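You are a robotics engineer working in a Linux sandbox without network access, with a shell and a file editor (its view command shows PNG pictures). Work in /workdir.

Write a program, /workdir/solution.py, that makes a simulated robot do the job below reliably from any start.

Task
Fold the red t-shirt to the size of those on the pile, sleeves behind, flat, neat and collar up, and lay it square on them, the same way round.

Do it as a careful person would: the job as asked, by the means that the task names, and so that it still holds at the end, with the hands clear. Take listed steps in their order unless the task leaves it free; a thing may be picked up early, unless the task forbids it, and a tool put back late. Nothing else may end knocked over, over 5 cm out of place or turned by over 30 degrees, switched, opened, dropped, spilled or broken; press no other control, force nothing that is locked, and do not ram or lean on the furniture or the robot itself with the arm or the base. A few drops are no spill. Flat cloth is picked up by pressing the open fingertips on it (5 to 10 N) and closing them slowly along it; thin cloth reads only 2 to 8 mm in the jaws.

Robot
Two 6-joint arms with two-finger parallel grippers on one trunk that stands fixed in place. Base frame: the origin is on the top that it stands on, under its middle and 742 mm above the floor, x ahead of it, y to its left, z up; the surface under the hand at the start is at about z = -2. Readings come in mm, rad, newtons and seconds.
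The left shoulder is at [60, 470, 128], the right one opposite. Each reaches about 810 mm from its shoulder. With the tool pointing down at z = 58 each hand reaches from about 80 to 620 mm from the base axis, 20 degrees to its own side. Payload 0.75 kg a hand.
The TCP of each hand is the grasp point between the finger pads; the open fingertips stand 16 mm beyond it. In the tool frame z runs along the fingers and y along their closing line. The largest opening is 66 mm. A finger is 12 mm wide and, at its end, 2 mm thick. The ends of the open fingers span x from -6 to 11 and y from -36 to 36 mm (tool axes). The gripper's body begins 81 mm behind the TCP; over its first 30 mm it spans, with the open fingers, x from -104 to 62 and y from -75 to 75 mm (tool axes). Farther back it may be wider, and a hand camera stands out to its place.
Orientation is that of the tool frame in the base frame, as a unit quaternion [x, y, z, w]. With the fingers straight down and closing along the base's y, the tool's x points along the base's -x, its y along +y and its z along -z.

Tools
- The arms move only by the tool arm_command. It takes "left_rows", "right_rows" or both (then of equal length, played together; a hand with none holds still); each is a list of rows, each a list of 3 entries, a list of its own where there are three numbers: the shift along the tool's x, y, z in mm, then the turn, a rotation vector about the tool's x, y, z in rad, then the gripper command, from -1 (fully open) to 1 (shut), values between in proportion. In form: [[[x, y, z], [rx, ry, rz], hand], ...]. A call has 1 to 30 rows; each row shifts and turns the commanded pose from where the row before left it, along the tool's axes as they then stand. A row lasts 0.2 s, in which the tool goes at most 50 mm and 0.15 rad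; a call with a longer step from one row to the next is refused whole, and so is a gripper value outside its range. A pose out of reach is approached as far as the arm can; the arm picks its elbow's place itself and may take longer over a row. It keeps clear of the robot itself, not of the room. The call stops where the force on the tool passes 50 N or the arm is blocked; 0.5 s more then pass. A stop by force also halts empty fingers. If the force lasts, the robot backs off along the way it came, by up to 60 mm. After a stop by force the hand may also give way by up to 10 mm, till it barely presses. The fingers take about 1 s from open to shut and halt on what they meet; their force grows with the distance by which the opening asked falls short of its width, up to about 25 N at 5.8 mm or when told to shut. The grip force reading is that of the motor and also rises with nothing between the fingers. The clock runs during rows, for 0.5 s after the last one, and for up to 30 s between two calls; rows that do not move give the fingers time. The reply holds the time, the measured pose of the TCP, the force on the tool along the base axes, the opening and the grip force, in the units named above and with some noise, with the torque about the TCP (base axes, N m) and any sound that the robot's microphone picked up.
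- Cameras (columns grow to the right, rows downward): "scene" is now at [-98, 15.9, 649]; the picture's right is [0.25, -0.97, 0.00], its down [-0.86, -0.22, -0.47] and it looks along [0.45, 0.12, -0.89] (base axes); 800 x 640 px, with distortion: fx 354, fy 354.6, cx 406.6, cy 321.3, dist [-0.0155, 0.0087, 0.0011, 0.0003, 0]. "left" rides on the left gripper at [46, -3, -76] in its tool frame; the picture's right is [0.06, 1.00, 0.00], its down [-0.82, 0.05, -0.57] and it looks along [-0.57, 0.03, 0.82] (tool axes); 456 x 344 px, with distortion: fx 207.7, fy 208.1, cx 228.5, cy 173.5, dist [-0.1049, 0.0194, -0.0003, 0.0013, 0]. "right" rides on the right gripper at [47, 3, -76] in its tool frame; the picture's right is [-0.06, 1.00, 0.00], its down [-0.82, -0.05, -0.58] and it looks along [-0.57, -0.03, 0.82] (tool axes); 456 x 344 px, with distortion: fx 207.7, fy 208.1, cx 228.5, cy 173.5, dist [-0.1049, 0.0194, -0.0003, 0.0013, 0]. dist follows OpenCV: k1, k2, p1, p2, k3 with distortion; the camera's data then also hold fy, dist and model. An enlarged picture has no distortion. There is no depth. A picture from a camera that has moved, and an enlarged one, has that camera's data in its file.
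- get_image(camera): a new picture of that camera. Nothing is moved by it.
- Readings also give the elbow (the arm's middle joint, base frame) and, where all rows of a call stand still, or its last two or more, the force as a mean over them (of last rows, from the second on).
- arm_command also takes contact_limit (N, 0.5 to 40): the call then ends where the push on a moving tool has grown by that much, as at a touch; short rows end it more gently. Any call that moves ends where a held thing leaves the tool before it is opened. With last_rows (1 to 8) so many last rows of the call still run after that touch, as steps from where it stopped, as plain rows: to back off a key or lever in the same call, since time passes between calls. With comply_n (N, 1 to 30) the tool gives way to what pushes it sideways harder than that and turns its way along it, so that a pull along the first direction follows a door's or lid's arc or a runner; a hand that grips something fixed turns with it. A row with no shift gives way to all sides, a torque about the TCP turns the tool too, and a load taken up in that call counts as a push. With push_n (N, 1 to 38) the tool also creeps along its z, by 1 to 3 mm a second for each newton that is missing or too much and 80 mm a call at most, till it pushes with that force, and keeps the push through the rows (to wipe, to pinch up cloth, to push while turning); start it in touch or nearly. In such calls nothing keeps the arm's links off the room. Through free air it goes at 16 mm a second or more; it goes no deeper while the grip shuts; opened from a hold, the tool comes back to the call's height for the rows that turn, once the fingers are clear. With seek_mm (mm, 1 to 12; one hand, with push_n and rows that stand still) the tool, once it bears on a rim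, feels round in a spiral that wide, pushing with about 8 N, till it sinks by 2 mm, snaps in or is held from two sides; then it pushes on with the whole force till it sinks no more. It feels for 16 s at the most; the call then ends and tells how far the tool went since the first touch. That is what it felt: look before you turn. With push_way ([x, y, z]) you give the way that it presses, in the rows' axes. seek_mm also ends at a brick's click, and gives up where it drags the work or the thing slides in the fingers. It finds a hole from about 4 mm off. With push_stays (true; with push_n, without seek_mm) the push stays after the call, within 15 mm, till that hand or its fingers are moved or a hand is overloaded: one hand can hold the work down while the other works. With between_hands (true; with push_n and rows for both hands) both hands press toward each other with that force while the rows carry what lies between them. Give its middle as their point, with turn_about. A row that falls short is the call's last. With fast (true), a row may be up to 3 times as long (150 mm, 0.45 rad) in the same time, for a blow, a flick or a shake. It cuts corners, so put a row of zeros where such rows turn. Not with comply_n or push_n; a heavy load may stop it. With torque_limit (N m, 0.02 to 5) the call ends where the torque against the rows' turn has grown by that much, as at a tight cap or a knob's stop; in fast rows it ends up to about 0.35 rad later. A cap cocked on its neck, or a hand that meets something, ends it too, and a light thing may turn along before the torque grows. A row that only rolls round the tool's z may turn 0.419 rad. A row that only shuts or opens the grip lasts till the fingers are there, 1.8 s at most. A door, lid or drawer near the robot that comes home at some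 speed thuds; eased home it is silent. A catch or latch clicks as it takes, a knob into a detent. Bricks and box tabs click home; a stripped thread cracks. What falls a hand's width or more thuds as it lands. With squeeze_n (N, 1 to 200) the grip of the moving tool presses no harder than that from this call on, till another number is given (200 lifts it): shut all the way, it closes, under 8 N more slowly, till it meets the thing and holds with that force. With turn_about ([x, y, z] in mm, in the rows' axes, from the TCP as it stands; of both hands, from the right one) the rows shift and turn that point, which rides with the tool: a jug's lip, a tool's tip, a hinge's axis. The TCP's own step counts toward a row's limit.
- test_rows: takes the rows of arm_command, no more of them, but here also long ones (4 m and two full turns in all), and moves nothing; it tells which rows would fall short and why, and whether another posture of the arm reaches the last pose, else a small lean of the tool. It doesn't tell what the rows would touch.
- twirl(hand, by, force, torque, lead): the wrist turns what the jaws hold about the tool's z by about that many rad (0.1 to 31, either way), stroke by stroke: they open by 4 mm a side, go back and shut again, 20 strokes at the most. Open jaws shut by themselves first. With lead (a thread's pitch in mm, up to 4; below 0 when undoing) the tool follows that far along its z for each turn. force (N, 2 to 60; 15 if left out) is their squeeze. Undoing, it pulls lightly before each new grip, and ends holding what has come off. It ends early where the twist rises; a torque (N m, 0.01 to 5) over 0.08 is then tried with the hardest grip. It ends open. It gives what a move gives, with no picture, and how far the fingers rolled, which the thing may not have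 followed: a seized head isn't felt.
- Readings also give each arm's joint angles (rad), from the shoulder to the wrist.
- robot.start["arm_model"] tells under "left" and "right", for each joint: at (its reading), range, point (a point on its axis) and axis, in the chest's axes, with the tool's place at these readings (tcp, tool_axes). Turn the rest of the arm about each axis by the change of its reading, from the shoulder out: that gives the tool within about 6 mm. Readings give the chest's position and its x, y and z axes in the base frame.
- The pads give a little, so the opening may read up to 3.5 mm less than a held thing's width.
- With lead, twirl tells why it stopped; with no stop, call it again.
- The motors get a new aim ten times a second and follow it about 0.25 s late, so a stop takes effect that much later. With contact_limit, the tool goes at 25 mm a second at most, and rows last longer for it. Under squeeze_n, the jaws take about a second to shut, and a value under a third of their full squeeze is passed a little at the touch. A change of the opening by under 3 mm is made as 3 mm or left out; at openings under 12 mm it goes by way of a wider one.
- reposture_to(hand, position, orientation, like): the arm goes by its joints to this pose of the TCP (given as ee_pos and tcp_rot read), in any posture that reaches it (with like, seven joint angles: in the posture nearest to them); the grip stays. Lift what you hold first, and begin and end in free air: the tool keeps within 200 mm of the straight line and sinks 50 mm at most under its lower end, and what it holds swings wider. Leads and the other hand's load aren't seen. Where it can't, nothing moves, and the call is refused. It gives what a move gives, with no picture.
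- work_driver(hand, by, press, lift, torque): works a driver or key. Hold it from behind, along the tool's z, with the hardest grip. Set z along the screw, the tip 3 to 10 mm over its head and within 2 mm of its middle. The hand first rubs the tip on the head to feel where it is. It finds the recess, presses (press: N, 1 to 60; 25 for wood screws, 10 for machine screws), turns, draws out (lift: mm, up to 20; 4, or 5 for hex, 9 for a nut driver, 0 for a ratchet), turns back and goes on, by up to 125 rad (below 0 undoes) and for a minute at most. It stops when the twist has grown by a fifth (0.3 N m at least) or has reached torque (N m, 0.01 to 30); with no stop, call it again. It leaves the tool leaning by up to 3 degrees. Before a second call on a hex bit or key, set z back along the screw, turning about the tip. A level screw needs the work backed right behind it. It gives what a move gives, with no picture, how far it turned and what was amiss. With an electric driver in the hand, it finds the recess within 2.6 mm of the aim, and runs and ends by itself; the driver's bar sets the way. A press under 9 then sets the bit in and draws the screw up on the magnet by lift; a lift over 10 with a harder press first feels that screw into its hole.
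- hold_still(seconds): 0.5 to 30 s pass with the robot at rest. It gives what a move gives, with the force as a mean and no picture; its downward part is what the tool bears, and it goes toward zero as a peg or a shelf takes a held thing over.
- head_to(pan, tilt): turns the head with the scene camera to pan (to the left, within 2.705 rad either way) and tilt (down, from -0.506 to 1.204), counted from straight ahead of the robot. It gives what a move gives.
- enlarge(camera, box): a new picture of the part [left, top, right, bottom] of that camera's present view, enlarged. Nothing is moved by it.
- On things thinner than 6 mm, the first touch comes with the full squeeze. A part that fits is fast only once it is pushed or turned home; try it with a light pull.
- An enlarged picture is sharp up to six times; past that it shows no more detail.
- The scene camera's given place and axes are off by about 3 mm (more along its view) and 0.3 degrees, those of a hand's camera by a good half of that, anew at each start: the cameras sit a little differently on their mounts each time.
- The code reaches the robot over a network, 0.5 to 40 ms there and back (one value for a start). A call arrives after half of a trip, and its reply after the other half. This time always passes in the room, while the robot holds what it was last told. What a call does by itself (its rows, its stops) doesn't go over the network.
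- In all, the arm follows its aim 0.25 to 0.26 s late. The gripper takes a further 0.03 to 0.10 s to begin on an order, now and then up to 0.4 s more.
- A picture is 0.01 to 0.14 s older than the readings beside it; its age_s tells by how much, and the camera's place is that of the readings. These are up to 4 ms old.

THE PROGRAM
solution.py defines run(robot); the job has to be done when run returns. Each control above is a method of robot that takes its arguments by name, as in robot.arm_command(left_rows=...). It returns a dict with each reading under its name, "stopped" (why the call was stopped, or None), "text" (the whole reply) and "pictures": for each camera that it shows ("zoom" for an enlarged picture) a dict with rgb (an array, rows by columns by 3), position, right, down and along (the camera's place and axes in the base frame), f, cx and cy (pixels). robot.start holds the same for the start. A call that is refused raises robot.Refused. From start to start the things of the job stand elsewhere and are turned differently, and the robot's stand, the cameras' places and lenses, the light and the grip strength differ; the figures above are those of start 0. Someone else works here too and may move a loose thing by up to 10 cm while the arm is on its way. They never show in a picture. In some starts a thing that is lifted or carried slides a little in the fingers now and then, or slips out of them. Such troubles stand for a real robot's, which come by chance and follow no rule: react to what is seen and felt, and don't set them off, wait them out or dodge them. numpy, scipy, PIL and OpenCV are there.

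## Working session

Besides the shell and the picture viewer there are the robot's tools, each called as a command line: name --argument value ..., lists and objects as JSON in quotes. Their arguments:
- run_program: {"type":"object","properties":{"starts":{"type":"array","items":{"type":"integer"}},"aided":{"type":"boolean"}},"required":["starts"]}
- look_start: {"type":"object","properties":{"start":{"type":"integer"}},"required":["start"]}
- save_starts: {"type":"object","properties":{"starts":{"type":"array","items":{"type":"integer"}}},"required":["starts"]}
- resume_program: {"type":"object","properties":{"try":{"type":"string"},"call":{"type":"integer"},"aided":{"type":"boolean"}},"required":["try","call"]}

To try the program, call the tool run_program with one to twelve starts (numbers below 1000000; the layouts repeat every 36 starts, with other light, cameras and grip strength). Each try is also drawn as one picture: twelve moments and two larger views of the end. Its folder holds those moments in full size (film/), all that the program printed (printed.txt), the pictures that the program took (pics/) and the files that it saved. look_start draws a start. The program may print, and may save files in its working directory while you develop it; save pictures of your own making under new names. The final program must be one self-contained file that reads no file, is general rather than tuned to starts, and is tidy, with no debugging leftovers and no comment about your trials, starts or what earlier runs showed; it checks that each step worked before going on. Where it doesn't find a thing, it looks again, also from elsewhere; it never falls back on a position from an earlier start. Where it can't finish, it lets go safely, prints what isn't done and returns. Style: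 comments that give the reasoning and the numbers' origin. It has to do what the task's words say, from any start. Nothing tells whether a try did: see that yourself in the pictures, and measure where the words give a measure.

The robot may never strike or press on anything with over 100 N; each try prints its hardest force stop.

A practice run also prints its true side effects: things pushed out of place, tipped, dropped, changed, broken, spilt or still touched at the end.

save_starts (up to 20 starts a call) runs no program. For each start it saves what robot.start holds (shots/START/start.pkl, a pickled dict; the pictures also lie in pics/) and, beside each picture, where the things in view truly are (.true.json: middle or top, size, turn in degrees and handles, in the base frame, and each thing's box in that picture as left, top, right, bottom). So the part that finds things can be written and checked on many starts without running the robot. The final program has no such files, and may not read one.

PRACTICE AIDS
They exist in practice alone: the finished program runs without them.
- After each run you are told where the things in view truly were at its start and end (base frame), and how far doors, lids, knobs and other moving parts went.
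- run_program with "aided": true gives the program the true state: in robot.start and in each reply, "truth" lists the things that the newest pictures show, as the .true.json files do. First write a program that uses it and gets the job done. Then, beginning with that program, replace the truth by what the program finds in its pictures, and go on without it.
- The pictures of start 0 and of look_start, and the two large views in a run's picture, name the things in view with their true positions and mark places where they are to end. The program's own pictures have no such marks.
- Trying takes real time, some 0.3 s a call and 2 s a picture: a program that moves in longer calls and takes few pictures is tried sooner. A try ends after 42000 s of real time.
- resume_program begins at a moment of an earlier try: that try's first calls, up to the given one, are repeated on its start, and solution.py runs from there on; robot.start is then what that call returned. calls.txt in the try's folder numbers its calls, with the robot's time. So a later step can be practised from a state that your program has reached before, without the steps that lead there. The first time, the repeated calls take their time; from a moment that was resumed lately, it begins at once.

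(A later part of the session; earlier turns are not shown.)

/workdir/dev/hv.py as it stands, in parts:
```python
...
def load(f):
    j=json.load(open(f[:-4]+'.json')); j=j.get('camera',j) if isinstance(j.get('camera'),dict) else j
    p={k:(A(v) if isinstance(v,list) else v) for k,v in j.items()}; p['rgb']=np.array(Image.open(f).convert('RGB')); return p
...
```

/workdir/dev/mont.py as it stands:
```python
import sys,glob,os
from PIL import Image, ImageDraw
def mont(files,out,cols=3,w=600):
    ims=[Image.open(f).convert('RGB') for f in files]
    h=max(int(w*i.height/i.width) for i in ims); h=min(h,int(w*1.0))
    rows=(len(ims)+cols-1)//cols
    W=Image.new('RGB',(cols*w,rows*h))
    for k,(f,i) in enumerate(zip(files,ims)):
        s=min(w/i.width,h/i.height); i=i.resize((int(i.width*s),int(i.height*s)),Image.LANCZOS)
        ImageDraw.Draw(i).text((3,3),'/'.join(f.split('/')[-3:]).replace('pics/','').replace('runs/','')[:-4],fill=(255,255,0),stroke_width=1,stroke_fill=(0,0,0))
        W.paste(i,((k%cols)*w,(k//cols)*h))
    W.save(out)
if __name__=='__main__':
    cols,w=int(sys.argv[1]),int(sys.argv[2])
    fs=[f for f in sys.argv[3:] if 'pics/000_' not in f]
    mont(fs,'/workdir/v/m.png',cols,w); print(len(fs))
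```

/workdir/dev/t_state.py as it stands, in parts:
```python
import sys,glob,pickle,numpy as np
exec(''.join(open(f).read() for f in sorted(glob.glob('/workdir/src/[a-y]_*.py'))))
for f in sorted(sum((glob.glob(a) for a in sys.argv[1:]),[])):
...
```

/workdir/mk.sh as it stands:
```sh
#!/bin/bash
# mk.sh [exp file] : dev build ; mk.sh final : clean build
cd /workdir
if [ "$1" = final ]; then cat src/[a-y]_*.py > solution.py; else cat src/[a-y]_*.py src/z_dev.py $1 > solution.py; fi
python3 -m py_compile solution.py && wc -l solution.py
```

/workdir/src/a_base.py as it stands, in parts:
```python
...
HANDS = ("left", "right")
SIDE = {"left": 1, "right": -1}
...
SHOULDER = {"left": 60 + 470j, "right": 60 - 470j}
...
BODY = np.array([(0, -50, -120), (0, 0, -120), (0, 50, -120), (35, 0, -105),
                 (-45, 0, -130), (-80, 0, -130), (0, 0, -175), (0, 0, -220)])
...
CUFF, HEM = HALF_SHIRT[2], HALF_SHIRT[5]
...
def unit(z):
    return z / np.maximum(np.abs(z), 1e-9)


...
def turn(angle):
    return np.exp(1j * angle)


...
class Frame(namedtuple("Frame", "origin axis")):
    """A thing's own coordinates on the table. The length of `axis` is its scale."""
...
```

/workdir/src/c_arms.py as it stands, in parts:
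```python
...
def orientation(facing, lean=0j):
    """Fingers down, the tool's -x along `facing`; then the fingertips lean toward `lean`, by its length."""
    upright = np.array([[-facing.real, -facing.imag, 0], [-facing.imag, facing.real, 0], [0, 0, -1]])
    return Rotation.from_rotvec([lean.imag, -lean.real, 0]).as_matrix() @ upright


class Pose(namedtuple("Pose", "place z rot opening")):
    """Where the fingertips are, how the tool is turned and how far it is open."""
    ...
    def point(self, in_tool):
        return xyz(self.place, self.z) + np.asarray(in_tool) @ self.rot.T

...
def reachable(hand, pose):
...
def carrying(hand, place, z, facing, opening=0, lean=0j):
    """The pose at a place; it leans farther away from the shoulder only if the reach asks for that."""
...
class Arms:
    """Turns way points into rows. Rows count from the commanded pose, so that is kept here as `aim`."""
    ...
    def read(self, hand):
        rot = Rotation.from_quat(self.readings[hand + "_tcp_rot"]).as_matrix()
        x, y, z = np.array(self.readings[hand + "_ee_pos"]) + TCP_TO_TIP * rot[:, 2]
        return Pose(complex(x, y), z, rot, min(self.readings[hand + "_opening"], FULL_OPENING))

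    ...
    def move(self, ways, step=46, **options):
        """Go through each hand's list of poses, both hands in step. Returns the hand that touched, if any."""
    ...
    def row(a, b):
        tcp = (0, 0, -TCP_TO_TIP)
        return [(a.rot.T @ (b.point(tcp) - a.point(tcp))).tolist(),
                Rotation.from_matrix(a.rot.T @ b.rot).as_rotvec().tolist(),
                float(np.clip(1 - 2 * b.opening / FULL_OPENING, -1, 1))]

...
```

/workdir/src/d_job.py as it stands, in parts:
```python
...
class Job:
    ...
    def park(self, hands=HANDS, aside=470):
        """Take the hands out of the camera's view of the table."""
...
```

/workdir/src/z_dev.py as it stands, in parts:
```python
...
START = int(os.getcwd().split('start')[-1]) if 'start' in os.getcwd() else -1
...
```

run_program --starts '[0,1,2,5,7,8,9,13,14,18,24,31]' --aided true

```text
start 0: the program ran to its end; ended at 113 s after 93 calls; force stops 0; side effects: yd tee is still touched; picture: runs/028_start0/film.png
truly, at the start (base frame, mm): red t-shirt middle [378.0, 158.0, 24.0], its own corners (two of the hem, then the upper outer ends) [[377.0, 177.0, -1.0], [336.0, 125.0, -1.0], [310.0, 92.0, 3.0], [423.0, 246.0, -1.0]], the middle of its top edge [270.0, 118.0, -1.0], 24% lying open; folded green t-shirt middle [299.0, -169.0, 28.0]; folded blue t-shirt middle [304.0, -161.0, 8.0]; blue washing tub middle [559.0, 587.0, 33.0], turned -7.0 degrees
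truly, at the end (base frame, mm): red t-shirt middle [290.0, 167.0, 231.0], its own corners (two of the hem, then the upper outer ends) [[362.0, 123.0, 113.0], [439.0, 117.0, 315.0], [239.0, 101.0, 199.0], [258.0, 232.0, 56.0]], the middle of its top edge [348.0, 194.0, 288.0], 16% lying open

start 1: the program ran to its end; ended at 88 s after 73 calls; force stops 0; side effects: none; picture: runs/028_start1/film.png
truly, at the start (base frame, mm): red t-shirt middle [306.0, 163.0, 20.0], its own corners (two of the hem, then the upper outer ends) [[304.0, 181.0, -5.0], [267.0, 126.0, -5.0], [244.0, 90.0, -1.0], [343.0, 254.0, -5.0]], the middle of its top edge [203.0, 112.0, -5.0], 24% lying open; folded green t-shirt middle [168.0, -260.0, 24.0]; folded blue t-shirt middle [176.0, -256.0, 4.0]
truly, at the end (base frame, mm): red t-shirt middle [291.0, 85.0, 10.0], its own corners (two of the hem, then the upper outer ends) [[175.0, 73.0, -5.0], [274.0, 150.0, 0.0], [348.0, 58.0, -4.0], [345.0, 144.0, -5.0]], the middle of its top edge [439.0, 39.0, -4.0], 42% lying open; folded green t-shirt middle [168.0, -260.0, 24.0]; folded blue t-shirt middle [176.0, -256.0, 4.0]; blue washing tub middle [537.0, 610.0, 29.0], turned -9.0 degrees

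start 2: the program ran to its end; ended at 92 s after 76 calls; force stops 0; side effects: none; picture: runs/028_start2/film.png
truly, at the start (base frame, mm): red t-shirt middle [217.0, 54.0, 24.0], its own corners (two of the hem, then the upper outer ends) [[228.0, 69.0, 0.0], [164.0, 54.0, 0.0], [123.0, 44.0, 4.0], [307.0, 94.0, 0.0]], the middle of its top edge [107.0, 88.0, 0.0], 23% lying open; blue washing tub middle [531.0, 521.0, 34.0], turned -17.0 degrees; folded green t-shirt middle [182.0, -225.0, 28.0]; folded blue t-shirt middle [190.0, -222.0, 9.0]
truly, at the end (base frame, mm): red t-shirt middle [276.0, 108.0, 13.0], its own corners (two of the hem, then the upper outer ends) [[182.0, 77.0, 14.0], [235.0, 142.0, 0.0], [362.0, 92.0, 2.0], [314.0, 120.0, 1.0]], the middle of its top edge [434.0, 99.0, 1.0], 41% lying open; folded green t-shirt middle [182.0, -225.0, 28.0]; folded blue t-shirt middle [190.0, -222.0, 9.0]; blue washing tub middle [531.0, 521.0, 34.0], turned -17.0 degrees

start 5: the program ran to its end; ended at 140 s after 112 calls; force stops 0; side effects: none; picture: runs/028_start5/film.png
truly, at the start (base frame, mm): red t-shirt middle [417.0, 3.0, 22.0], its own corners (two of the hem, then the upper outer ends) [[430.0, 17.0, -2.0], [364.0, 11.0, -2.0], [322.0, 7.0, 2.0], [512.0, 31.0, -3.0]], the middle of its top edge [313.0, 53.0, -2.0], 24% lying open; folded green t-shirt middle [446.0, -407.0, 26.0]; folded blue t-shirt middle [454.0, -406.0, 6.0]
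truly, at the end (base frame, mm): red t-shirt middle [281.0, 89.0, 13.0], its own corners (two of the hem, then the upper outer ends) [[216.0, 58.0, -1.0], [167.0, 190.0, 6.0], [349.0, 62.0, 2.0], [359.0, 79.0, 2.0]], the middle of its top edge [426.0, 44.0, -1.0], 39% lying open; folded green t-shirt middle [446.0, -407.0, 26.0]; folded blue t-shirt middle [454.0, -406.0, 6.0]

start 7: the program ran to its end; ended at 165 s after 132 calls; force stops 0; side effects: none; picture: runs/028_start7/film.png
truly, at the start (base frame, mm): red t-shirt middle [239.0, 70.0, 16.0], its own corners (two of the hem, then the upper outer ends) [[241.0, 89.0, -8.0], [193.0, 43.0, -8.0], [163.0, 13.0, -4.0], [295.0, 152.0, -9.0]], the middle of its top edge [127.0, 43.0, -8.0], 24% lying open; folded green t-shirt middle [302.0, -283.0, 20.0]; folded blue t-shirt middle [302.0, -274.0, 0.0]; blue washing tub middle [461.0, 469.0, 26.0], turned -6.0 degrees
truly, at the end (base frame, mm): red t-shirt middle [294.0, 130.0, 5.0], its own corners (two of the hem, then the upper outer ends) [[154.0, 119.0, -7.0], [238.0, 233.0, -6.0], [385.0, 138.0, -8.0], [354.0, 91.0, 11.0]], the middle of its top edge [435.0, 68.0, -8.0], 37% lying open; folded green t-shirt middle [302.0, -282.0, 20.0]; blue washing tub middle [461.0, 469.0, 26.0], turned -6.0 degrees; folded blue t-shirt middle [302.0, -274.0, 0.0]

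start 8: the program ran to its end; ended at 89 s after 77 calls; force stops 0; side effects: none; picture: runs/028_start8/film.png
truly, at the start (base frame, mm): red t-shirt middle [311.0, 8.0, 20.0], its own corners (two of the hem, then the upper outer ends) [[321.0, 24.0, -4.0], [258.0, 3.0, -4.0], [218.0, -12.0, 0.0], [397.0, 57.0, -4.0]], the middle of its top edge [198.0, 31.0, -4.0], 24% lying open; folded green t-shirt middle [306.0, -364.0, 24.0]; folded blue t-shirt middle [309.0, -356.0, 5.0]
truly, at the end (base frame, mm): red t-shirt middle [300.0, 93.0, 13.0], its own corners (two of the hem, then the upper outer ends) [[138.0, 59.0, 4.0], [230.0, 173.0, -2.0], [374.0, 92.0, -4.0], [336.0, 67.0, 15.0]], the middle of its top edge [463.0, 71.0, 5.0], 34% lying open; folded green t-shirt middle [306.0, -364.0, 24.0]; folded blue t-shirt middle [309.0, -356.0, 5.0]; blue washing tub middle [558.0, 510.0, 30.0], turned -11.0 degrees

start 9: the program ran to its end; ended at 128 s after 103 calls; force stops 0; side effects: none; picture: runs/028_start9/film.png
truly, at the start (base frame, mm): red t-shirt middle [322.0, 54.0, 20.0], its own corners (two of the hem, then the upper outer ends) [[330.0, 71.0, -5.0], [270.0, 42.0, -5.0], [232.0, 24.0, -1.0], [402.0, 113.0, -5.0]], the middle of its top edge [208.0, 64.0, -5.0], 24% lying open; folded green t-shirt middle [385.0, -195.0, 24.0]; folded blue t-shirt middle [388.0, -187.0, 4.0]; blue washing tub middle [521.0, 553.0, 29.0], turned -10.0 degrees
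truly, at the end (base frame, mm): red t-shirt middle [259.0, 134.0, 9.0], its own corners (two of the hem, then the upper outer ends) [[216.0, 138.0, 10.0], [246.0, 157.0, -5.0], [309.0, 165.0, -5.0], [331.0, 114.0, 1.0]], the middle of its top edge [396.0, 70.0, -4.0], 37% lying open; blue washing tub middle [521.0, 553.0, 29.0], turned -10.0 degrees; folded green t-shirt middle [385.0, -195.0, 24.0]; folded blue t-shirt middle [388.0, -187.0, 4.0]

start 13: the program ran to its end; ended at 46 s after 29 calls; force stops 0; side effects: none; picture: runs/028_start13/film.png
truly, at the start (base frame, mm): red t-shirt middle [193.0, 46.0, 24.0], its own corners (two of the hem, then the upper outer ends) [[199.0, 64.0, 0.0], [143.0, 27.0, 0.0], [108.0, 4.0, 4.0], [264.0, 115.0, 0.0]], the middle of its top edge [79.0, 40.0, 0.0], 24% lying open; folded green t-shirt middle [345.0, -336.0, 29.0]; folded blue t-shirt middle [352.0, -332.0, 9.0]; blue washing tub middle [468.0, 481.0, 34.0], turned -6.0 degrees
truly, at the end (base frame, mm): red t-shirt middle [193.0, 46.0, 25.0], its own corners (two of the hem, then the upper outer ends) [[199.0, 64.0, 0.0], [143.0, 27.0, 0.0], [108.0, 4.0, 4.0], [264.0, 115.0, 0.0]], the middle of its top edge [79.0, 40.0, 0.0], 24% lying open; folded green t-shirt middle [345.0, -336.0, 29.0]; folded blue t-shirt middle [352.0, -332.0, 9.0]; blue washing tub middle [468.0, 481.0, 34.0], turned -6.0 degrees

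start 14: the program ran to its end; ended at 114 s after 96 calls; force stops 0; side effects: none; picture: runs/028_start14/film.png
truly, at the start (base frame, mm): red t-shirt middle [193.0, 150.0, 19.0], its own corners (two of the hem, then the upper outer ends) [[205.0, 165.0, -6.0], [139.0, 151.0, -6.0], [98.0, 142.0, -2.0], [284.0, 189.0, -6.0]], the middle of its top edge [84.0, 187.0, -6.0], 24% lying open; folded green t-shirt middle [242.0, -192.0, 23.0]; folded blue t-shirt middle [249.0, -188.0, 3.0]; blue washing tub middle [444.0, 598.0, 28.0], turned -8.0 degrees
truly, at the end (base frame, mm): red t-shirt middle [322.0, 187.0, 5.0], its own corners (two of the hem, then the upper outer ends) [[436.0, 247.0, -5.0], [504.0, 124.0, -4.0], [209.0, 187.0, -4.0], [382.0, 230.0, -6.0]], the middle of its top edge [379.0, 117.0, 7.0], 38% lying open; blue washing tub middle [444.0, 598.0, 28.0], turned -8.0 degrees; folded green t-shirt middle [242.0, -192.0, 23.0]; folded blue t-shirt middle [249.0, -188.0, 3.0]

start 18: the program ran to its end; ended at 128 s after 102 calls; force stops 0; side effects: none; picture: runs/028_start18/film.png
truly, at the start (base frame, mm): red t-shirt middle [209.0, 167.0, 19.0], its own corners (two of the hem, then the upper outer ends) [[218.0, 184.0, -6.0], [157.0, 157.0, -6.0], [118.0, 140.0, -2.0], [290.0, 223.0, -6.0]], the middle of its top edge [95.0, 180.0, -5.0], 23% lying open; blue washing tub middle [428.0, 585.0, 28.0], turned -7.0 degrees; folded green t-shirt middle [96.0, -234.0, 23.0]; folded blue t-shirt middle [104.0, -231.0, 3.0]
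truly, at the end (base frame, mm): red t-shirt middle [289.0, 78.0, 7.0], its own corners (two of the hem, then the upper outer ends) [[196.0, 61.0, 10.0], [258.0, 113.0, -5.0], [372.0, 66.0, -5.0], [343.0, 80.0, -5.0]], the middle of its top edge [439.0, 44.0, -5.0], 38% lying open; blue washing tub middle [428.0, 585.0, 28.0], turned -7.0 degrees; folded green t-shirt middle [96.0, -234.0, 23.0]; folded blue t-shirt middle [104.0, -231.0, 3.0]

start 24: the program ran to its end; ended at 73 s after 64 calls; force stops 0; side effects: yd tee is still touched; picture: runs/028_start24/film.png
truly, at the start (base frame, mm): red t-shirt middle [449.0, 64.0, 24.0], its own corners (two of the hem, then the upper outer ends) [[455.0, 82.0, 0.0], [399.0, 45.0, 0.0], [365.0, 21.0, 4.0], [519.0, 134.0, 0.0]], the middle of its top edge [335.0, 57.0, 0.0], 24% lying open; folded green t-shirt middle [392.0, -374.0, 29.0]; folded blue t-shirt middle [400.0, -372.0, 9.0]
truly, at the end (base frame, mm): red t-shirt middle [422.0, 42.0, 9.0], its own corners (two of the hem, then the upper outer ends) [[262.0, 195.0, 5.0], [253.0, -115.0, 8.0], [477.0, -91.0, 30.0], [457.0, 213.0, 63.0]], the middle of its top edge [414.0, 26.0, 0.0], 58% lying open; folded green t-shirt middle [392.0, -374.0, 29.0]; folded blue t-shirt middle [400.0, -372.0, 9.0]; blue washing tub middle [679.0, 452.0, 34.0], turned -14.0 degrees

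start 31: the program ran to its end; ended at 123 s after 107 calls; force stops 0; side effects: none; picture: runs/028_start31/film.png
truly, at the start (base frame, mm): red t-shirt middle [393.0, -136.0, 20.0], its own corners (two of the hem, then the upper outer ends) [[398.0, -118.0, -4.0], [344.0, -158.0, -4.0], [311.0, -184.0, 0.0], [459.0, -63.0, -4.0]], the middle of its top edge [279.0, -149.0, -4.0], 24% lying open; folded green t-shirt middle [344.0, -530.0, 24.0]; folded blue t-shirt middle [352.0, -527.0, 5.0]
truly, at the end (base frame, mm): red t-shirt middle [274.0, 85.0, 7.0], its own corners (two of the hem, then the upper outer ends) [[228.0, 107.0, -4.0], [189.0, 135.0, -2.0], [354.0, 63.0, 1.0], [321.0, 44.0, -4.0]], the middle of its top edge [436.0, 36.0, -4.0], 43% lying open; folded green t-shirt middle [344.0, -530.0, 24.0]; folded blue t-shirt middle [352.0, -527.0, 5.0]
```

```bash
cd /workdir && cat > dev/sum.sh <<'E'
#!/bin/bash
for d in $(ls -d /workdir/runs/$1_start* | sort -V); do echo "=== ${d##*/}"; grep -vE "^(#|LOOK|PINCH|  sight|  slack|  glance|HEM|MID|    |  File|Traceback)" $d/log.txt | sed 's/Frame(origin=.*j)) //; s/approached as far as the arm can//' | cut -c1-${2:-150} | uniq; done
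E
bash dev/sum.sh 028; python3 dev/mont.py 8 245 runs/028_start1/t*.png runs/028_start2/t*.png runs/028_start8/t*.png runs/028_start18/t*.png runs/028_start31/t*.png
```

```text
=== 028_start0
HALF ['(131,132)', '(218,-115)', '(-22,-158)', '(111,182)', '(175,-29)']
<run_path>.Failed: the right hand does not reach far enough
=== 028_start1
HALF ['(169,142)', '(147,-143)', '(127,-214)', '(122,227)', '(232,4)']
BOX (-7,9) 259.9263073462655 246.46998937954896
=== 028_start2
HALF ['(157,164)', '(160,-137)', '(82,-181)', '(134,221)', '(241,-2)']
BOX (-11,15) 268.16950358149586 233.19382979798166
=== 028_start5
HALF ['(128,160)', '(166,-137)', '(170,-163)', '(116,201)', '(236,6)']
BOX (-33,-9) 302.2097597291288 212.5638181500604
=== 028_start7
HALF ['(150,153)', '(166,-146)', '(152,-157)', '(136,171)', '(250,-4)']
BOX (-15,21) 302.2114009495947 195.3411338022028
=== 028_start8
HALF ['(165,146)', '(152,-163)', '(156,-220)', '(102,201)', '(237,21)']
BOX (-14,18) 316.91697541147335 164.98157774354866
=== 028_start9
HALF ['(167,147)', '(157,-148)', '(155,-232)', '(149,160)', '(245,-2)']
BOX (-16,15) 262.7297388306281 212.5467351075907
=== 028_start13
Starting over: right hand out of reach, : row 18 (row 18: the arm would meet the robot's body; short by 29
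Starting over: stopped in row 14 (right hand): the arm was blocked (arm near the robot's body); the commanded pose is now the measured one
<run_path>.Failed: the shirt would not lie flat
=== 028_start14
HALF ['(189,222)', '(212,-42)', '(-12,-215)', '(142,190)', '(150,-51)']
BOX (-30,3) 282.10411950979756 210.27033923959306
=== 028_start18
HALF ['(165,142)', '(155,-140)', '(162,-193)', '(132,139)', '(232,-3)']
BOX (-10,7) 254.65206414362703 228.69246291517453
=== 028_start24
<run_path>.Failed: stopped in row 3 (right hand): the held thing left the tool; the commanded pose is now the measured one
=== 028_start31
HALF ['(133,164)', '(122,-140)', '(142,-156)', '(144,153)', '(242,16)']
BOX (-29,-7) 287.5772890837538 218.9213385365003
37
```

View /workdir/v/m.png

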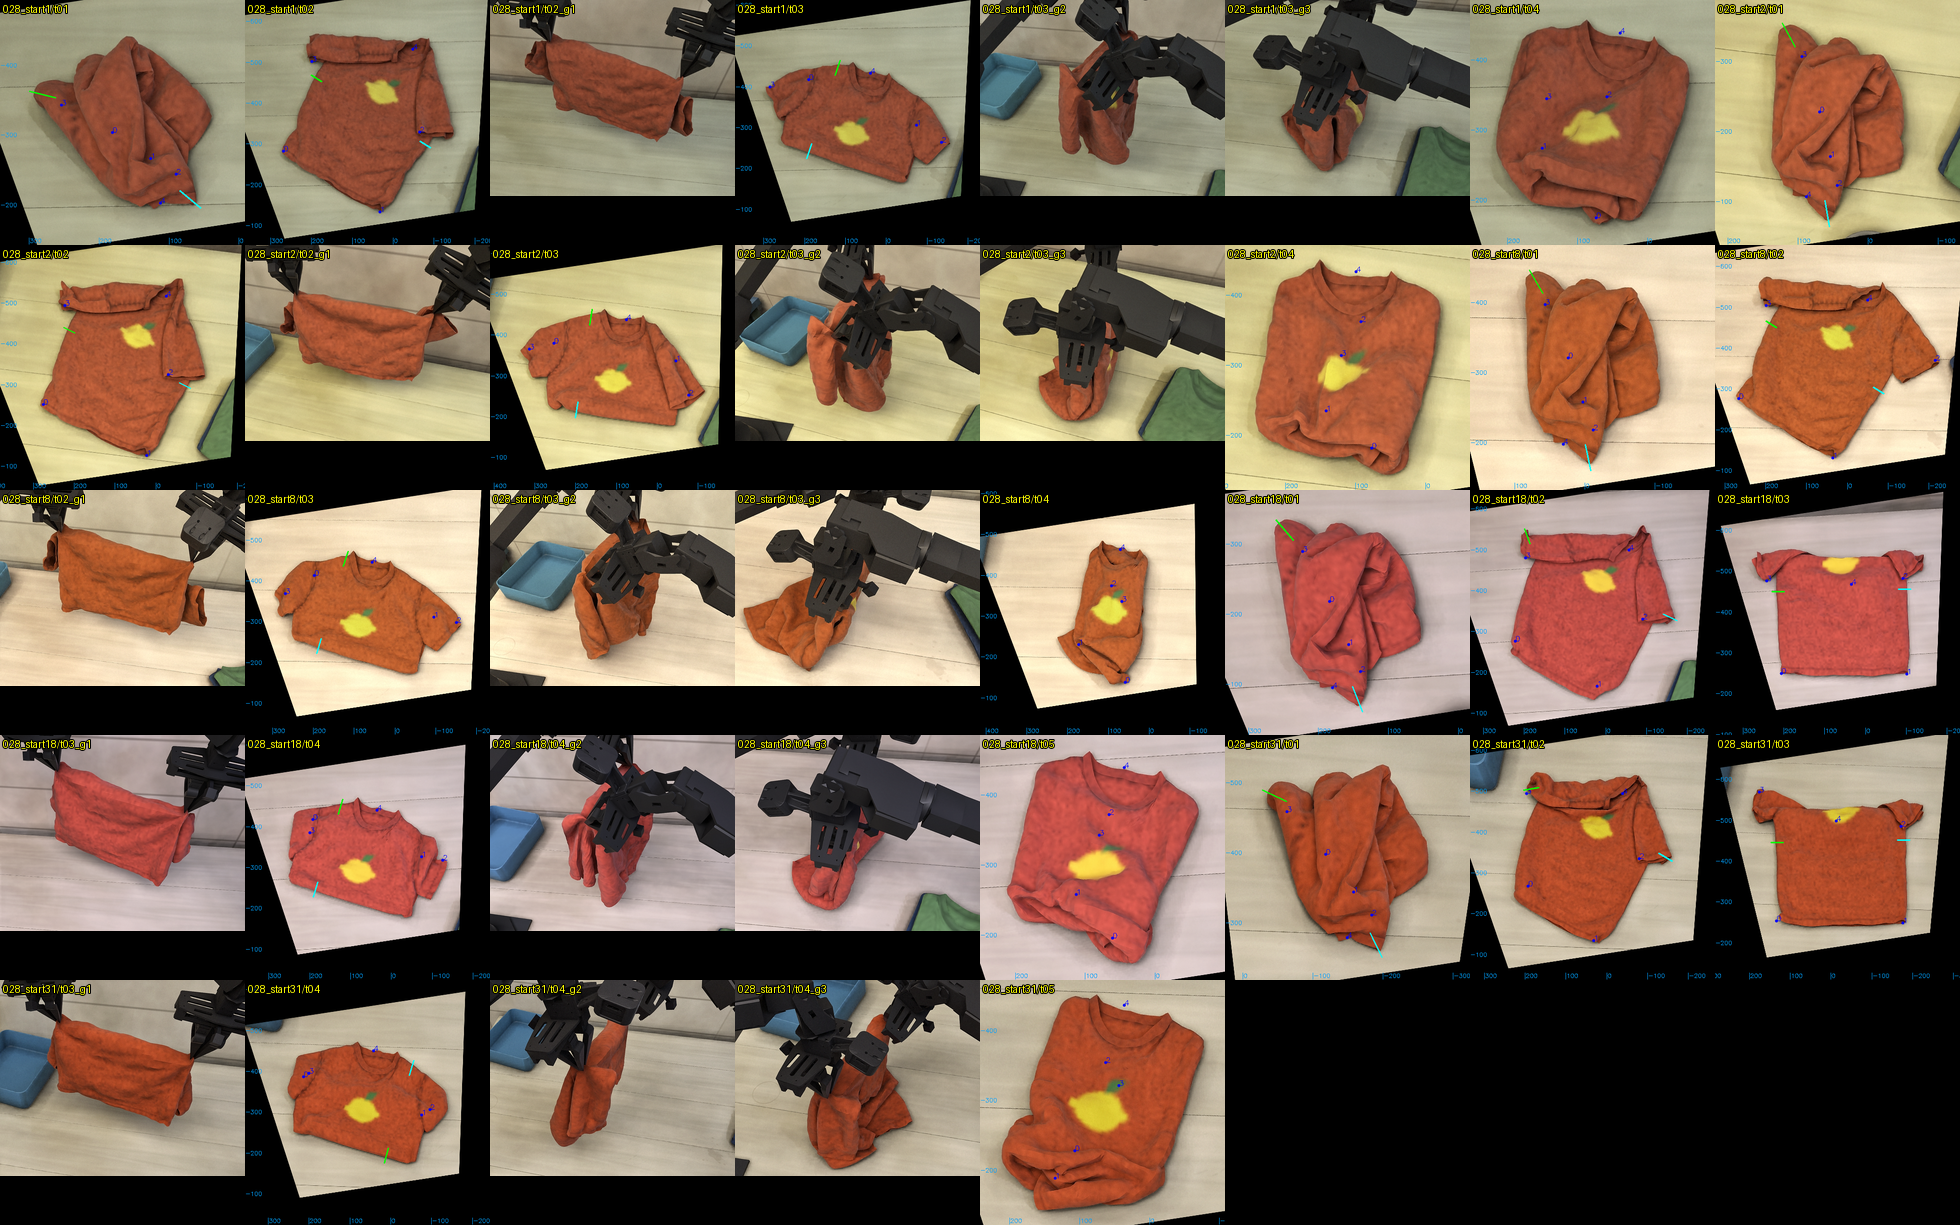

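```bash
cd /workdir && python3 dev/mont.py 8 245 runs/028_start{0,5,7,9,14,24}/t??.png; grep -h "^HEM\|^HALF" runs/028_start{1,2,18}/log.txt | sed 's/np.complex128//g; s/\(\.[0-9][0-9]\)[0-9]*/\1/g' | cut -c1-200; sed -n 2,12p runs/028_start13/log.txt | cut -c1-250; tail -32 runs/028_start24/log.txt | head -12 | cut -c1-170
```

```text
30
HEM Frame(origin=(205.28+160.12j), axis=(0.84-0.51j)) GOAL Frame(origin=(230+100j), axis=(0.95-0.29j))
HALF Frame(origin=(211.64+108.62j), axis=(0.94-0.31j)) ['(169,142)', '(147,-143)', '(127,-214)', '(122,227)', '(232,4)']
HEM Frame(origin=(180.86+157.27j), axis=(0.89-0.42j)) GOAL Frame(origin=(230+100j), axis=(0.99-0.09j))
HALF Frame(origin=(199.64+114.56j), axis=(0.98-0.15j)) ['(157,164)', '(160,-137)', '(82,-181)', '(134,221)', '(241,-2)']
HEM Frame(origin=(246.79+52.86j), axis=(1.00+0.01j)) GOAL Frame(origin=(230+100j), axis=(0.95-0.29j))
HALF Frame(origin=(218.58+105.29j), axis=(0.95-0.28j)) ['(165,142)', '(155,-140)', '(162,-193)', '(132,139)', '(232,-3)']
LOOK t01 call 6 area 37 {'centre': [193, 46, 24], 'top_z': 72, 'own_corners': [[199, 64, 0], [143, 27, 0], [108, 4, 4], [264, 115, 0]], 'lies_open': 0.24, 'neck': [79, 40, 0]}
PINCH left (285,136) out 43 facing -47 lean 0.00
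PINCH right (64,2) out -151 facing 119 lean 0.55
#7 [16 9.4] pinch/approach n18 | l [286 135  33] F[ 1 -1  2] o38.1 | r [66 -9 48] F[-1 -5  0] o38.1  ["right hand out of reach, : row 18 (row 18: the arm would meet the robot's body; short by 29.0 mm and 0.0 rad)"]
Starting over: right hand out of reach, approached as far as the arm can: row 18 (row 18: the arm would meet the robot's body; short by 29
#8 [35 11.0] let_go/release n4 | l [284 137  98] F[ 0  0 -4] o26.0 | r [ 85 -39 114] F[ 1  4 -1] o26.0  
#9 [39 13.8] let_go/park n11 | l [246 468 224] F[ 0 -1 -2] o26.0 | r [ 249 -469  221] F[-2  0 -3] o26.0  
LOOK t02 call 11 area 37 {'centre': [193, 46, 25], 'top_z': 72, 'own_corners': [[199, 64, 0], [143, 27, 0], [108, 4, 4], [264, 115, 0]], 'lies_open': 0.24, 'neck': [79, 40, 0]}
PINCH left (285,136) out 44 facing -46 lean 0.00
PINCH right (64,2) out -151 facing 119 lean 0.55
#12 [44 17.7] pinch/approach n14 | l [289 142  87] F[ 0  0 -2] o38.1 | r [ 82 -24  76] F[ 2  4 -2] o38.1 stopped in row 14 (right hand): the arm was blocked (arm near the robot's body) ["right hand out of reach, : row 14 (row 14: the arm would meet t
HEM Frame(origin=np.complex128(238.43449187468318+36.30014452135845j), axis=np.complex128(1.0022749983370371+0.03749664198218061j)) GOAL Frame(origin=np.complex128(230+10
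PINCH left (438,200) out 92 facing 2 lean 0.00
PINCH right (450,-110) out -88 facing 2 lean 0.00
#54 [662 64.5] pinch/approach n13 | l [436 199  32] F[ 1 -1  2] o30.4 | r [ 450 -107   29] F[0 0 2] o30.4  
  sight left h11 (7,5) floor -4
  sight right h12 (13,5) floor -4
#57 [665 65.4] _/pinch n1 | l [442 205  19] F[1 0 3] o30.4 | r [ 459 -102   15] F[-6 -4  0] o30.4  
#58 [687 67.0] pinch/touch_down n8 | l [444 203   2] F[ 0 -1  4] o30.0 | r [ 460 -103    0] F[-4 -3  0] o30.4 stopped in row 6 (left hand): touch 
#59 [709 68.3] pinch/touch_down n5 | r [ 462 -102   -1] F[ 0 -1  2] o30.4 stopped in row 4 (right hand): touch 
#60 [721 69.1] _/pinch n1 | l [446 202   1] F[ 3 -2 12] o30.0 | r [ 461 -103   -2] F[ 7  7 10] o30.7  
  sight left h13 (7,2) floor 0
  sight right h14 (13,6) floor -3
```

View /workdir/v/m.png

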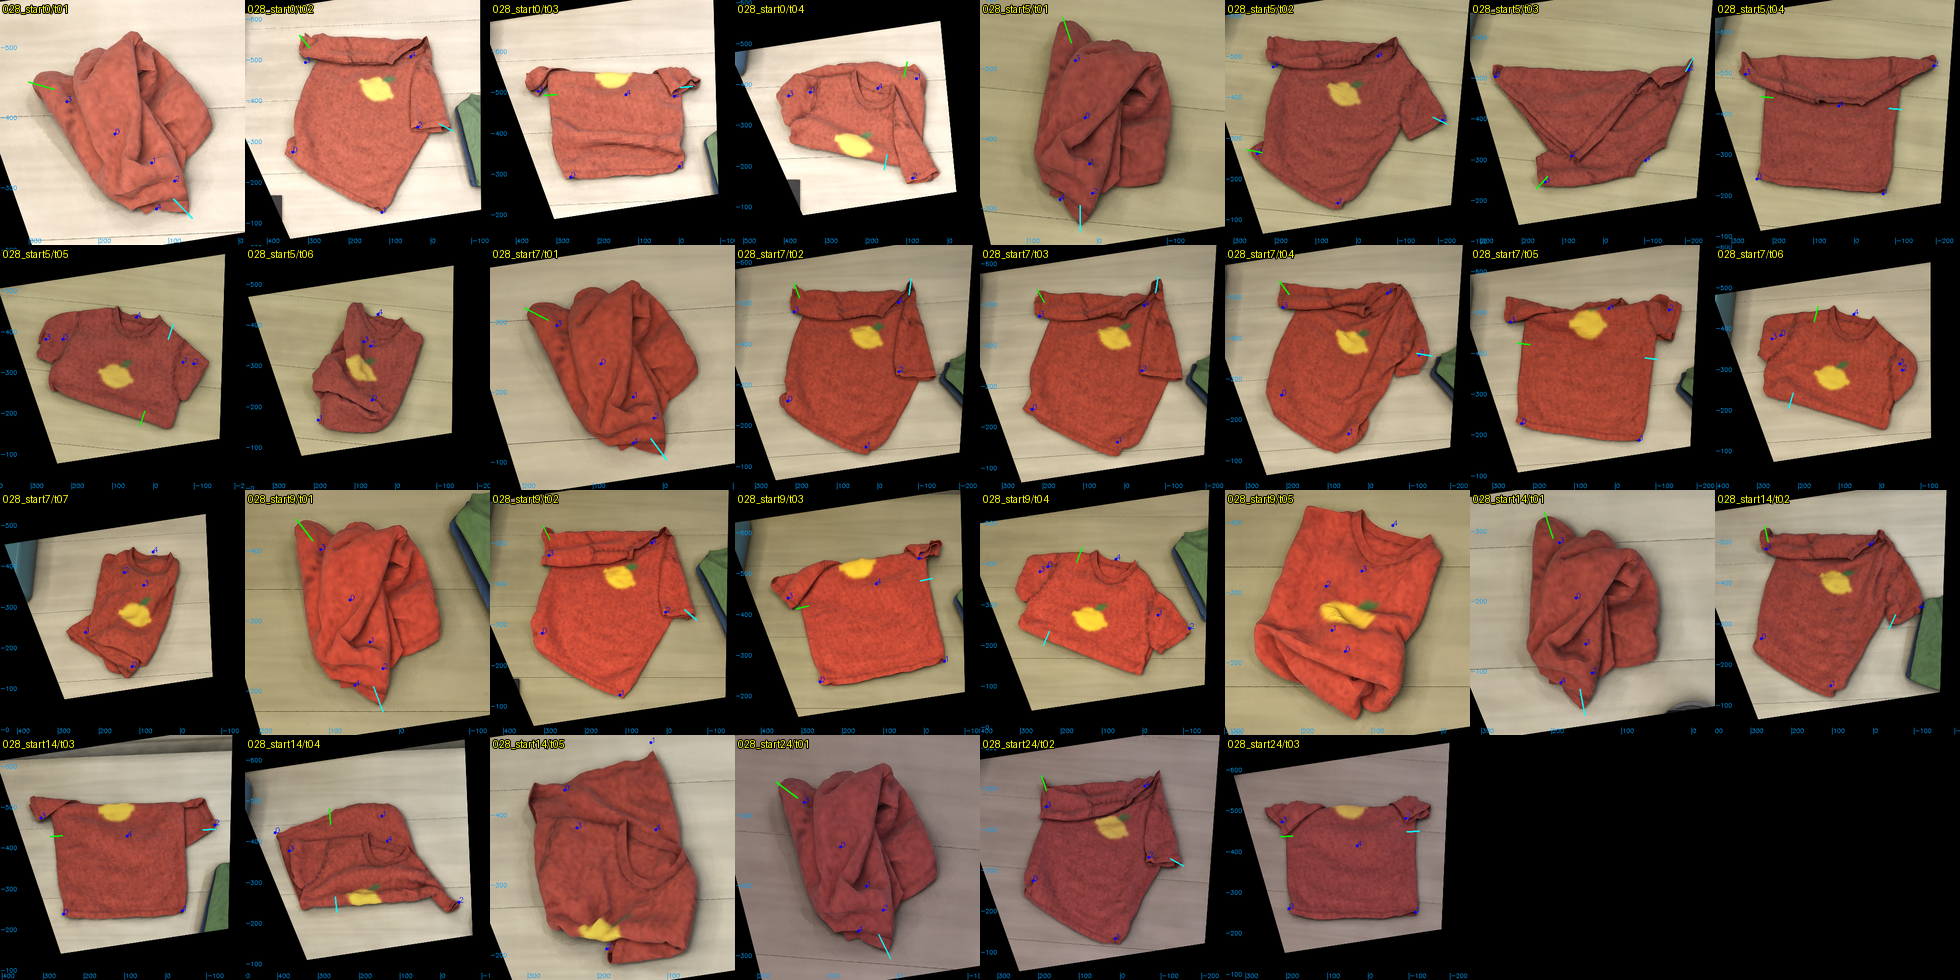

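```bash
cd /workdir && cat > exp/map.py <<'E'
def experiment(robot):
    job = Job(robot); job.park(); rng = np.random.default_rng(START); out = []
    hand = HANDS[START % 2]
    job.arms.move({hand: [carrying(hand, 260 + 100j * SIDE[hand], 150, turn(-SIDE[hand]), 38)]})
    while len(out) < 350:
        place = complex(rng.uniform(-30, 150), SIDE[hand] * rng.uniform(-220, 150)); away = unit(place - SHOULDER[hand])
        f = away * turn(rng.uniform(-1.6, 1.6))
        pose = Pose(place, rng.choice([0, 0, 0, 100, 250, 400]), orientation(f, rng.choice([0, .3, .6]) * f), 38)
        if not reachable(hand, pose): continue
        r = robot.test_rows(**{hand + '_rows': [Arms.row(job.arms.aim[hand], pose)]})
        out.append((hand, tuple(pose), r['text']))
    pickle.dump(out, open('map.pkl', 'wb'))
E
./mk.sh exp/map.py
```

```text
1050 solution.py
```

run_program --starts '[0,1,3]' --aided true

```text
start 0: the program ran to its end; ended at 7 s after 353 calls; force stops 0; side effects: none; picture: runs/029_start0/film.png
truly, at the start (base frame, mm): red t-shirt middle [378.0, 158.0, 24.0], its own corners (two of the hem, then the upper outer ends) [[377.0, 177.0, -1.0], [336.0, 125.0, -1.0], [310.0, 92.0, 3.0], [423.0, 246.0, -1.0]], the middle of its top edge [270.0, 118.0, -1.0], 24% lying open; folded green t-shirt middle [299.0, -169.0, 28.0]; folded blue t-shirt middle [304.0, -161.0, 8.0]; blue washing tub middle [559.0, 587.0, 33.0], turned -7.0 degrees
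truly, at the end (base frame, mm): red t-shirt middle [378.0, 158.0, 24.0], its own corners (two of the hem, then the upper outer ends) [[377.0, 177.0, -1.0], [336.0, 125.0, -1.0], [310.0, 92.0, 3.0], [423.0, 246.0, -1.0]], the middle of its top edge [270.0, 118.0, -1.0], 24% lying open; folded green t-shirt middle [299.0, -169.0, 28.0]; folded blue t-shirt middle [304.0, -161.0, 8.0]

start 1: the program ran to its end; ended at 15 s after 353 calls; force stops 0; side effects: none; picture: runs/029_start1/film.png
truly, at the start (base frame, mm): red t-shirt middle [306.0, 163.0, 20.0], its own corners (two of the hem, then the upper outer ends) [[304.0, 181.0, -5.0], [267.0, 126.0, -5.0], [244.0, 90.0, -1.0], [343.0, 254.0, -5.0]], the middle of its top edge [203.0, 112.0, -5.0], 24% lying open; folded green t-shirt middle [168.0, -260.0, 24.0]; folded blue t-shirt middle [176.0, -256.0, 4.0]
truly, at the end (base frame, mm): red t-shirt middle [306.0, 163.0, 20.0], its own corners (two of the hem, then the upper outer ends) [[304.0, 181.0, -5.0], [267.0, 126.0, -5.0], [244.0, 90.0, -1.0], [343.0, 254.0, -5.0]], the middle of its top edge [203.0, 112.0, -5.0], 24% lying open; folded green t-shirt middle [168.0, -260.0, 24.0]; folded blue t-shirt middle [176.0, -256.0, 4.0]; blue washing tub middle [537.0, 610.0, 29.0], turned -9.0 degrees

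start 3: the program ran to its end; ended at 8 s after 353 calls; force stops 0; side effects: none; picture: runs/029_start3/film.png
truly, at the start (base frame, mm): red t-shirt middle [376.0, 121.0, 22.0], its own corners (two of the hem, then the upper outer ends) [[387.0, 136.0, -3.0], [322.0, 121.0, -3.0], [281.0, 110.0, 1.0], [465.0, 162.0, -3.0]], the middle of its top edge [266.0, 154.0, -3.0], 24% lying open; folded green t-shirt middle [232.0, -246.0, 26.0]; folded blue t-shirt middle [238.0, -240.0, 6.0]
truly, at the end (base frame, mm): red t-shirt middle [376.0, 121.0, 22.0], its own corners (two of the hem, then the upper outer ends) [[387.0, 136.0, -3.0], [322.0, 121.0, -3.0], [281.0, 110.0, 1.0], [465.0, 162.0, -3.0]], the middle of its top edge [266.0, 154.0, -3.0], 24% lying open; folded green t-shirt middle [232.0, -246.0, 26.0]; folded blue t-shirt middle [238.0, -240.0, 6.0]
```

```bash
cd /workdir && cat > dev/t_map.py <<'E'
import sys,glob,pickle,numpy as np,collections
exec(''.join(open(f).read() for f in sorted(glob.glob('/workdir/src/[a-y]_*.py'))))
D=sum((pickle.load(open(f,'rb')) for f in glob.glob('runs/029_start*/map.pkl')),[])
print(collections.Counter(re.sub(r'[\d.]+','#',t)[:170] for _,_,t in D).most_common(6))
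D=[(h,Pose(*p),'meet' in t) for h,p,t in D if 'meet' in t or 'short' not in t]
y=np.array([d[2] for d in D]); print(len(y),y.sum())
for zs in ([0],[100],[250],[400]):
  for mx in (-30,-15,0):
    S=[d for d in D if d[1].z in zs]; y=np.array([d[2] for d in S]); F=[]
    for h,p,_ in S:
        b=p.point(BODY)[:,:2]@(1,1j); fa=SHOULDER[h]+np.linspace(.3,1,30)*(b[-1]-SHOULDER[h])
        F.append((abs(p.place-mx),np.abs(b-mx).min(),np.abs(fa-mx).min()))
    F=np.array(F); best=min((( ((F<t).any(1)&~y).sum()+5*(~(F<t).any(1)&y).sum(), (~(F<t).any(1)&y).sum(), t) for t in product(range(40,150,10),repeat=3)))
    print(zs,mx,len(y),y.sum(),best)
E
python3 dev/t_map.py
```

```text
[('every row is in reach', 679), ("right hand would fall short: row # (row #: the arm would meet the robot's body; short by # mm and # rad; no clear posture reaches the last pose from here)", 143), ("right hand would fall short: row # (row #: the arm would meet the robot's body; short by # mm and # rad; no clear posture reaches the last pose from here; it does with th", 91), ("left hand would fall short: row # (row #: the arm would meet the robot's body; short by # mm and # rad; no clear posture reaches the last pose from here)", 72), ("left hand would fall short: row # (row #: the arm would meet the robot's body; short by # mm and # rad; no clear posture reaches the last pose from here; it does with the", 46), ("right hand would fall short: row # (row #: the arm would meet the robot's body; short by # mm and # rad; another posture of the arm reaches the last pose)", 10)]
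1049 370
[0] -30 656 304 (np.int64(72), np.int64(6), (110, 80, 70))
[0] -15 656 304 (np.int64(67), np.int64(2), (110, 70, 50))
[0] 0 656 304 (np.int64(89), np.int64(8), (100, 60, 40))
[100] -30 208 54 (np.int64(19), np.int64(0), (40, 60, 60))
[100] -15 208 54 (np.int64(38), np.int64(0), (70, 60, 70))
[100] 0 208 54 (np.int64(56), np.int64(4), (80, 40, 60))
[250] -30 143 12 (np.int64(18), np.int64(0), (60, 40, 40))
[250] -15 143 12 (np.int64(22), np.int64(0), (60, 40, 40))
[250] 0 143 12 (np.int64(30), np.int64(0), (60, 40, 40))
[400] -30 42 0 (np.int64(1), np.int64(0), (40, 40, 40))
[400] -15 42 0 (np.int64(1), np.int64(0), (40, 40, 40))
[400] 0 42 0 (np.int64(4), np.int64(0), (40, 40, 40))
```

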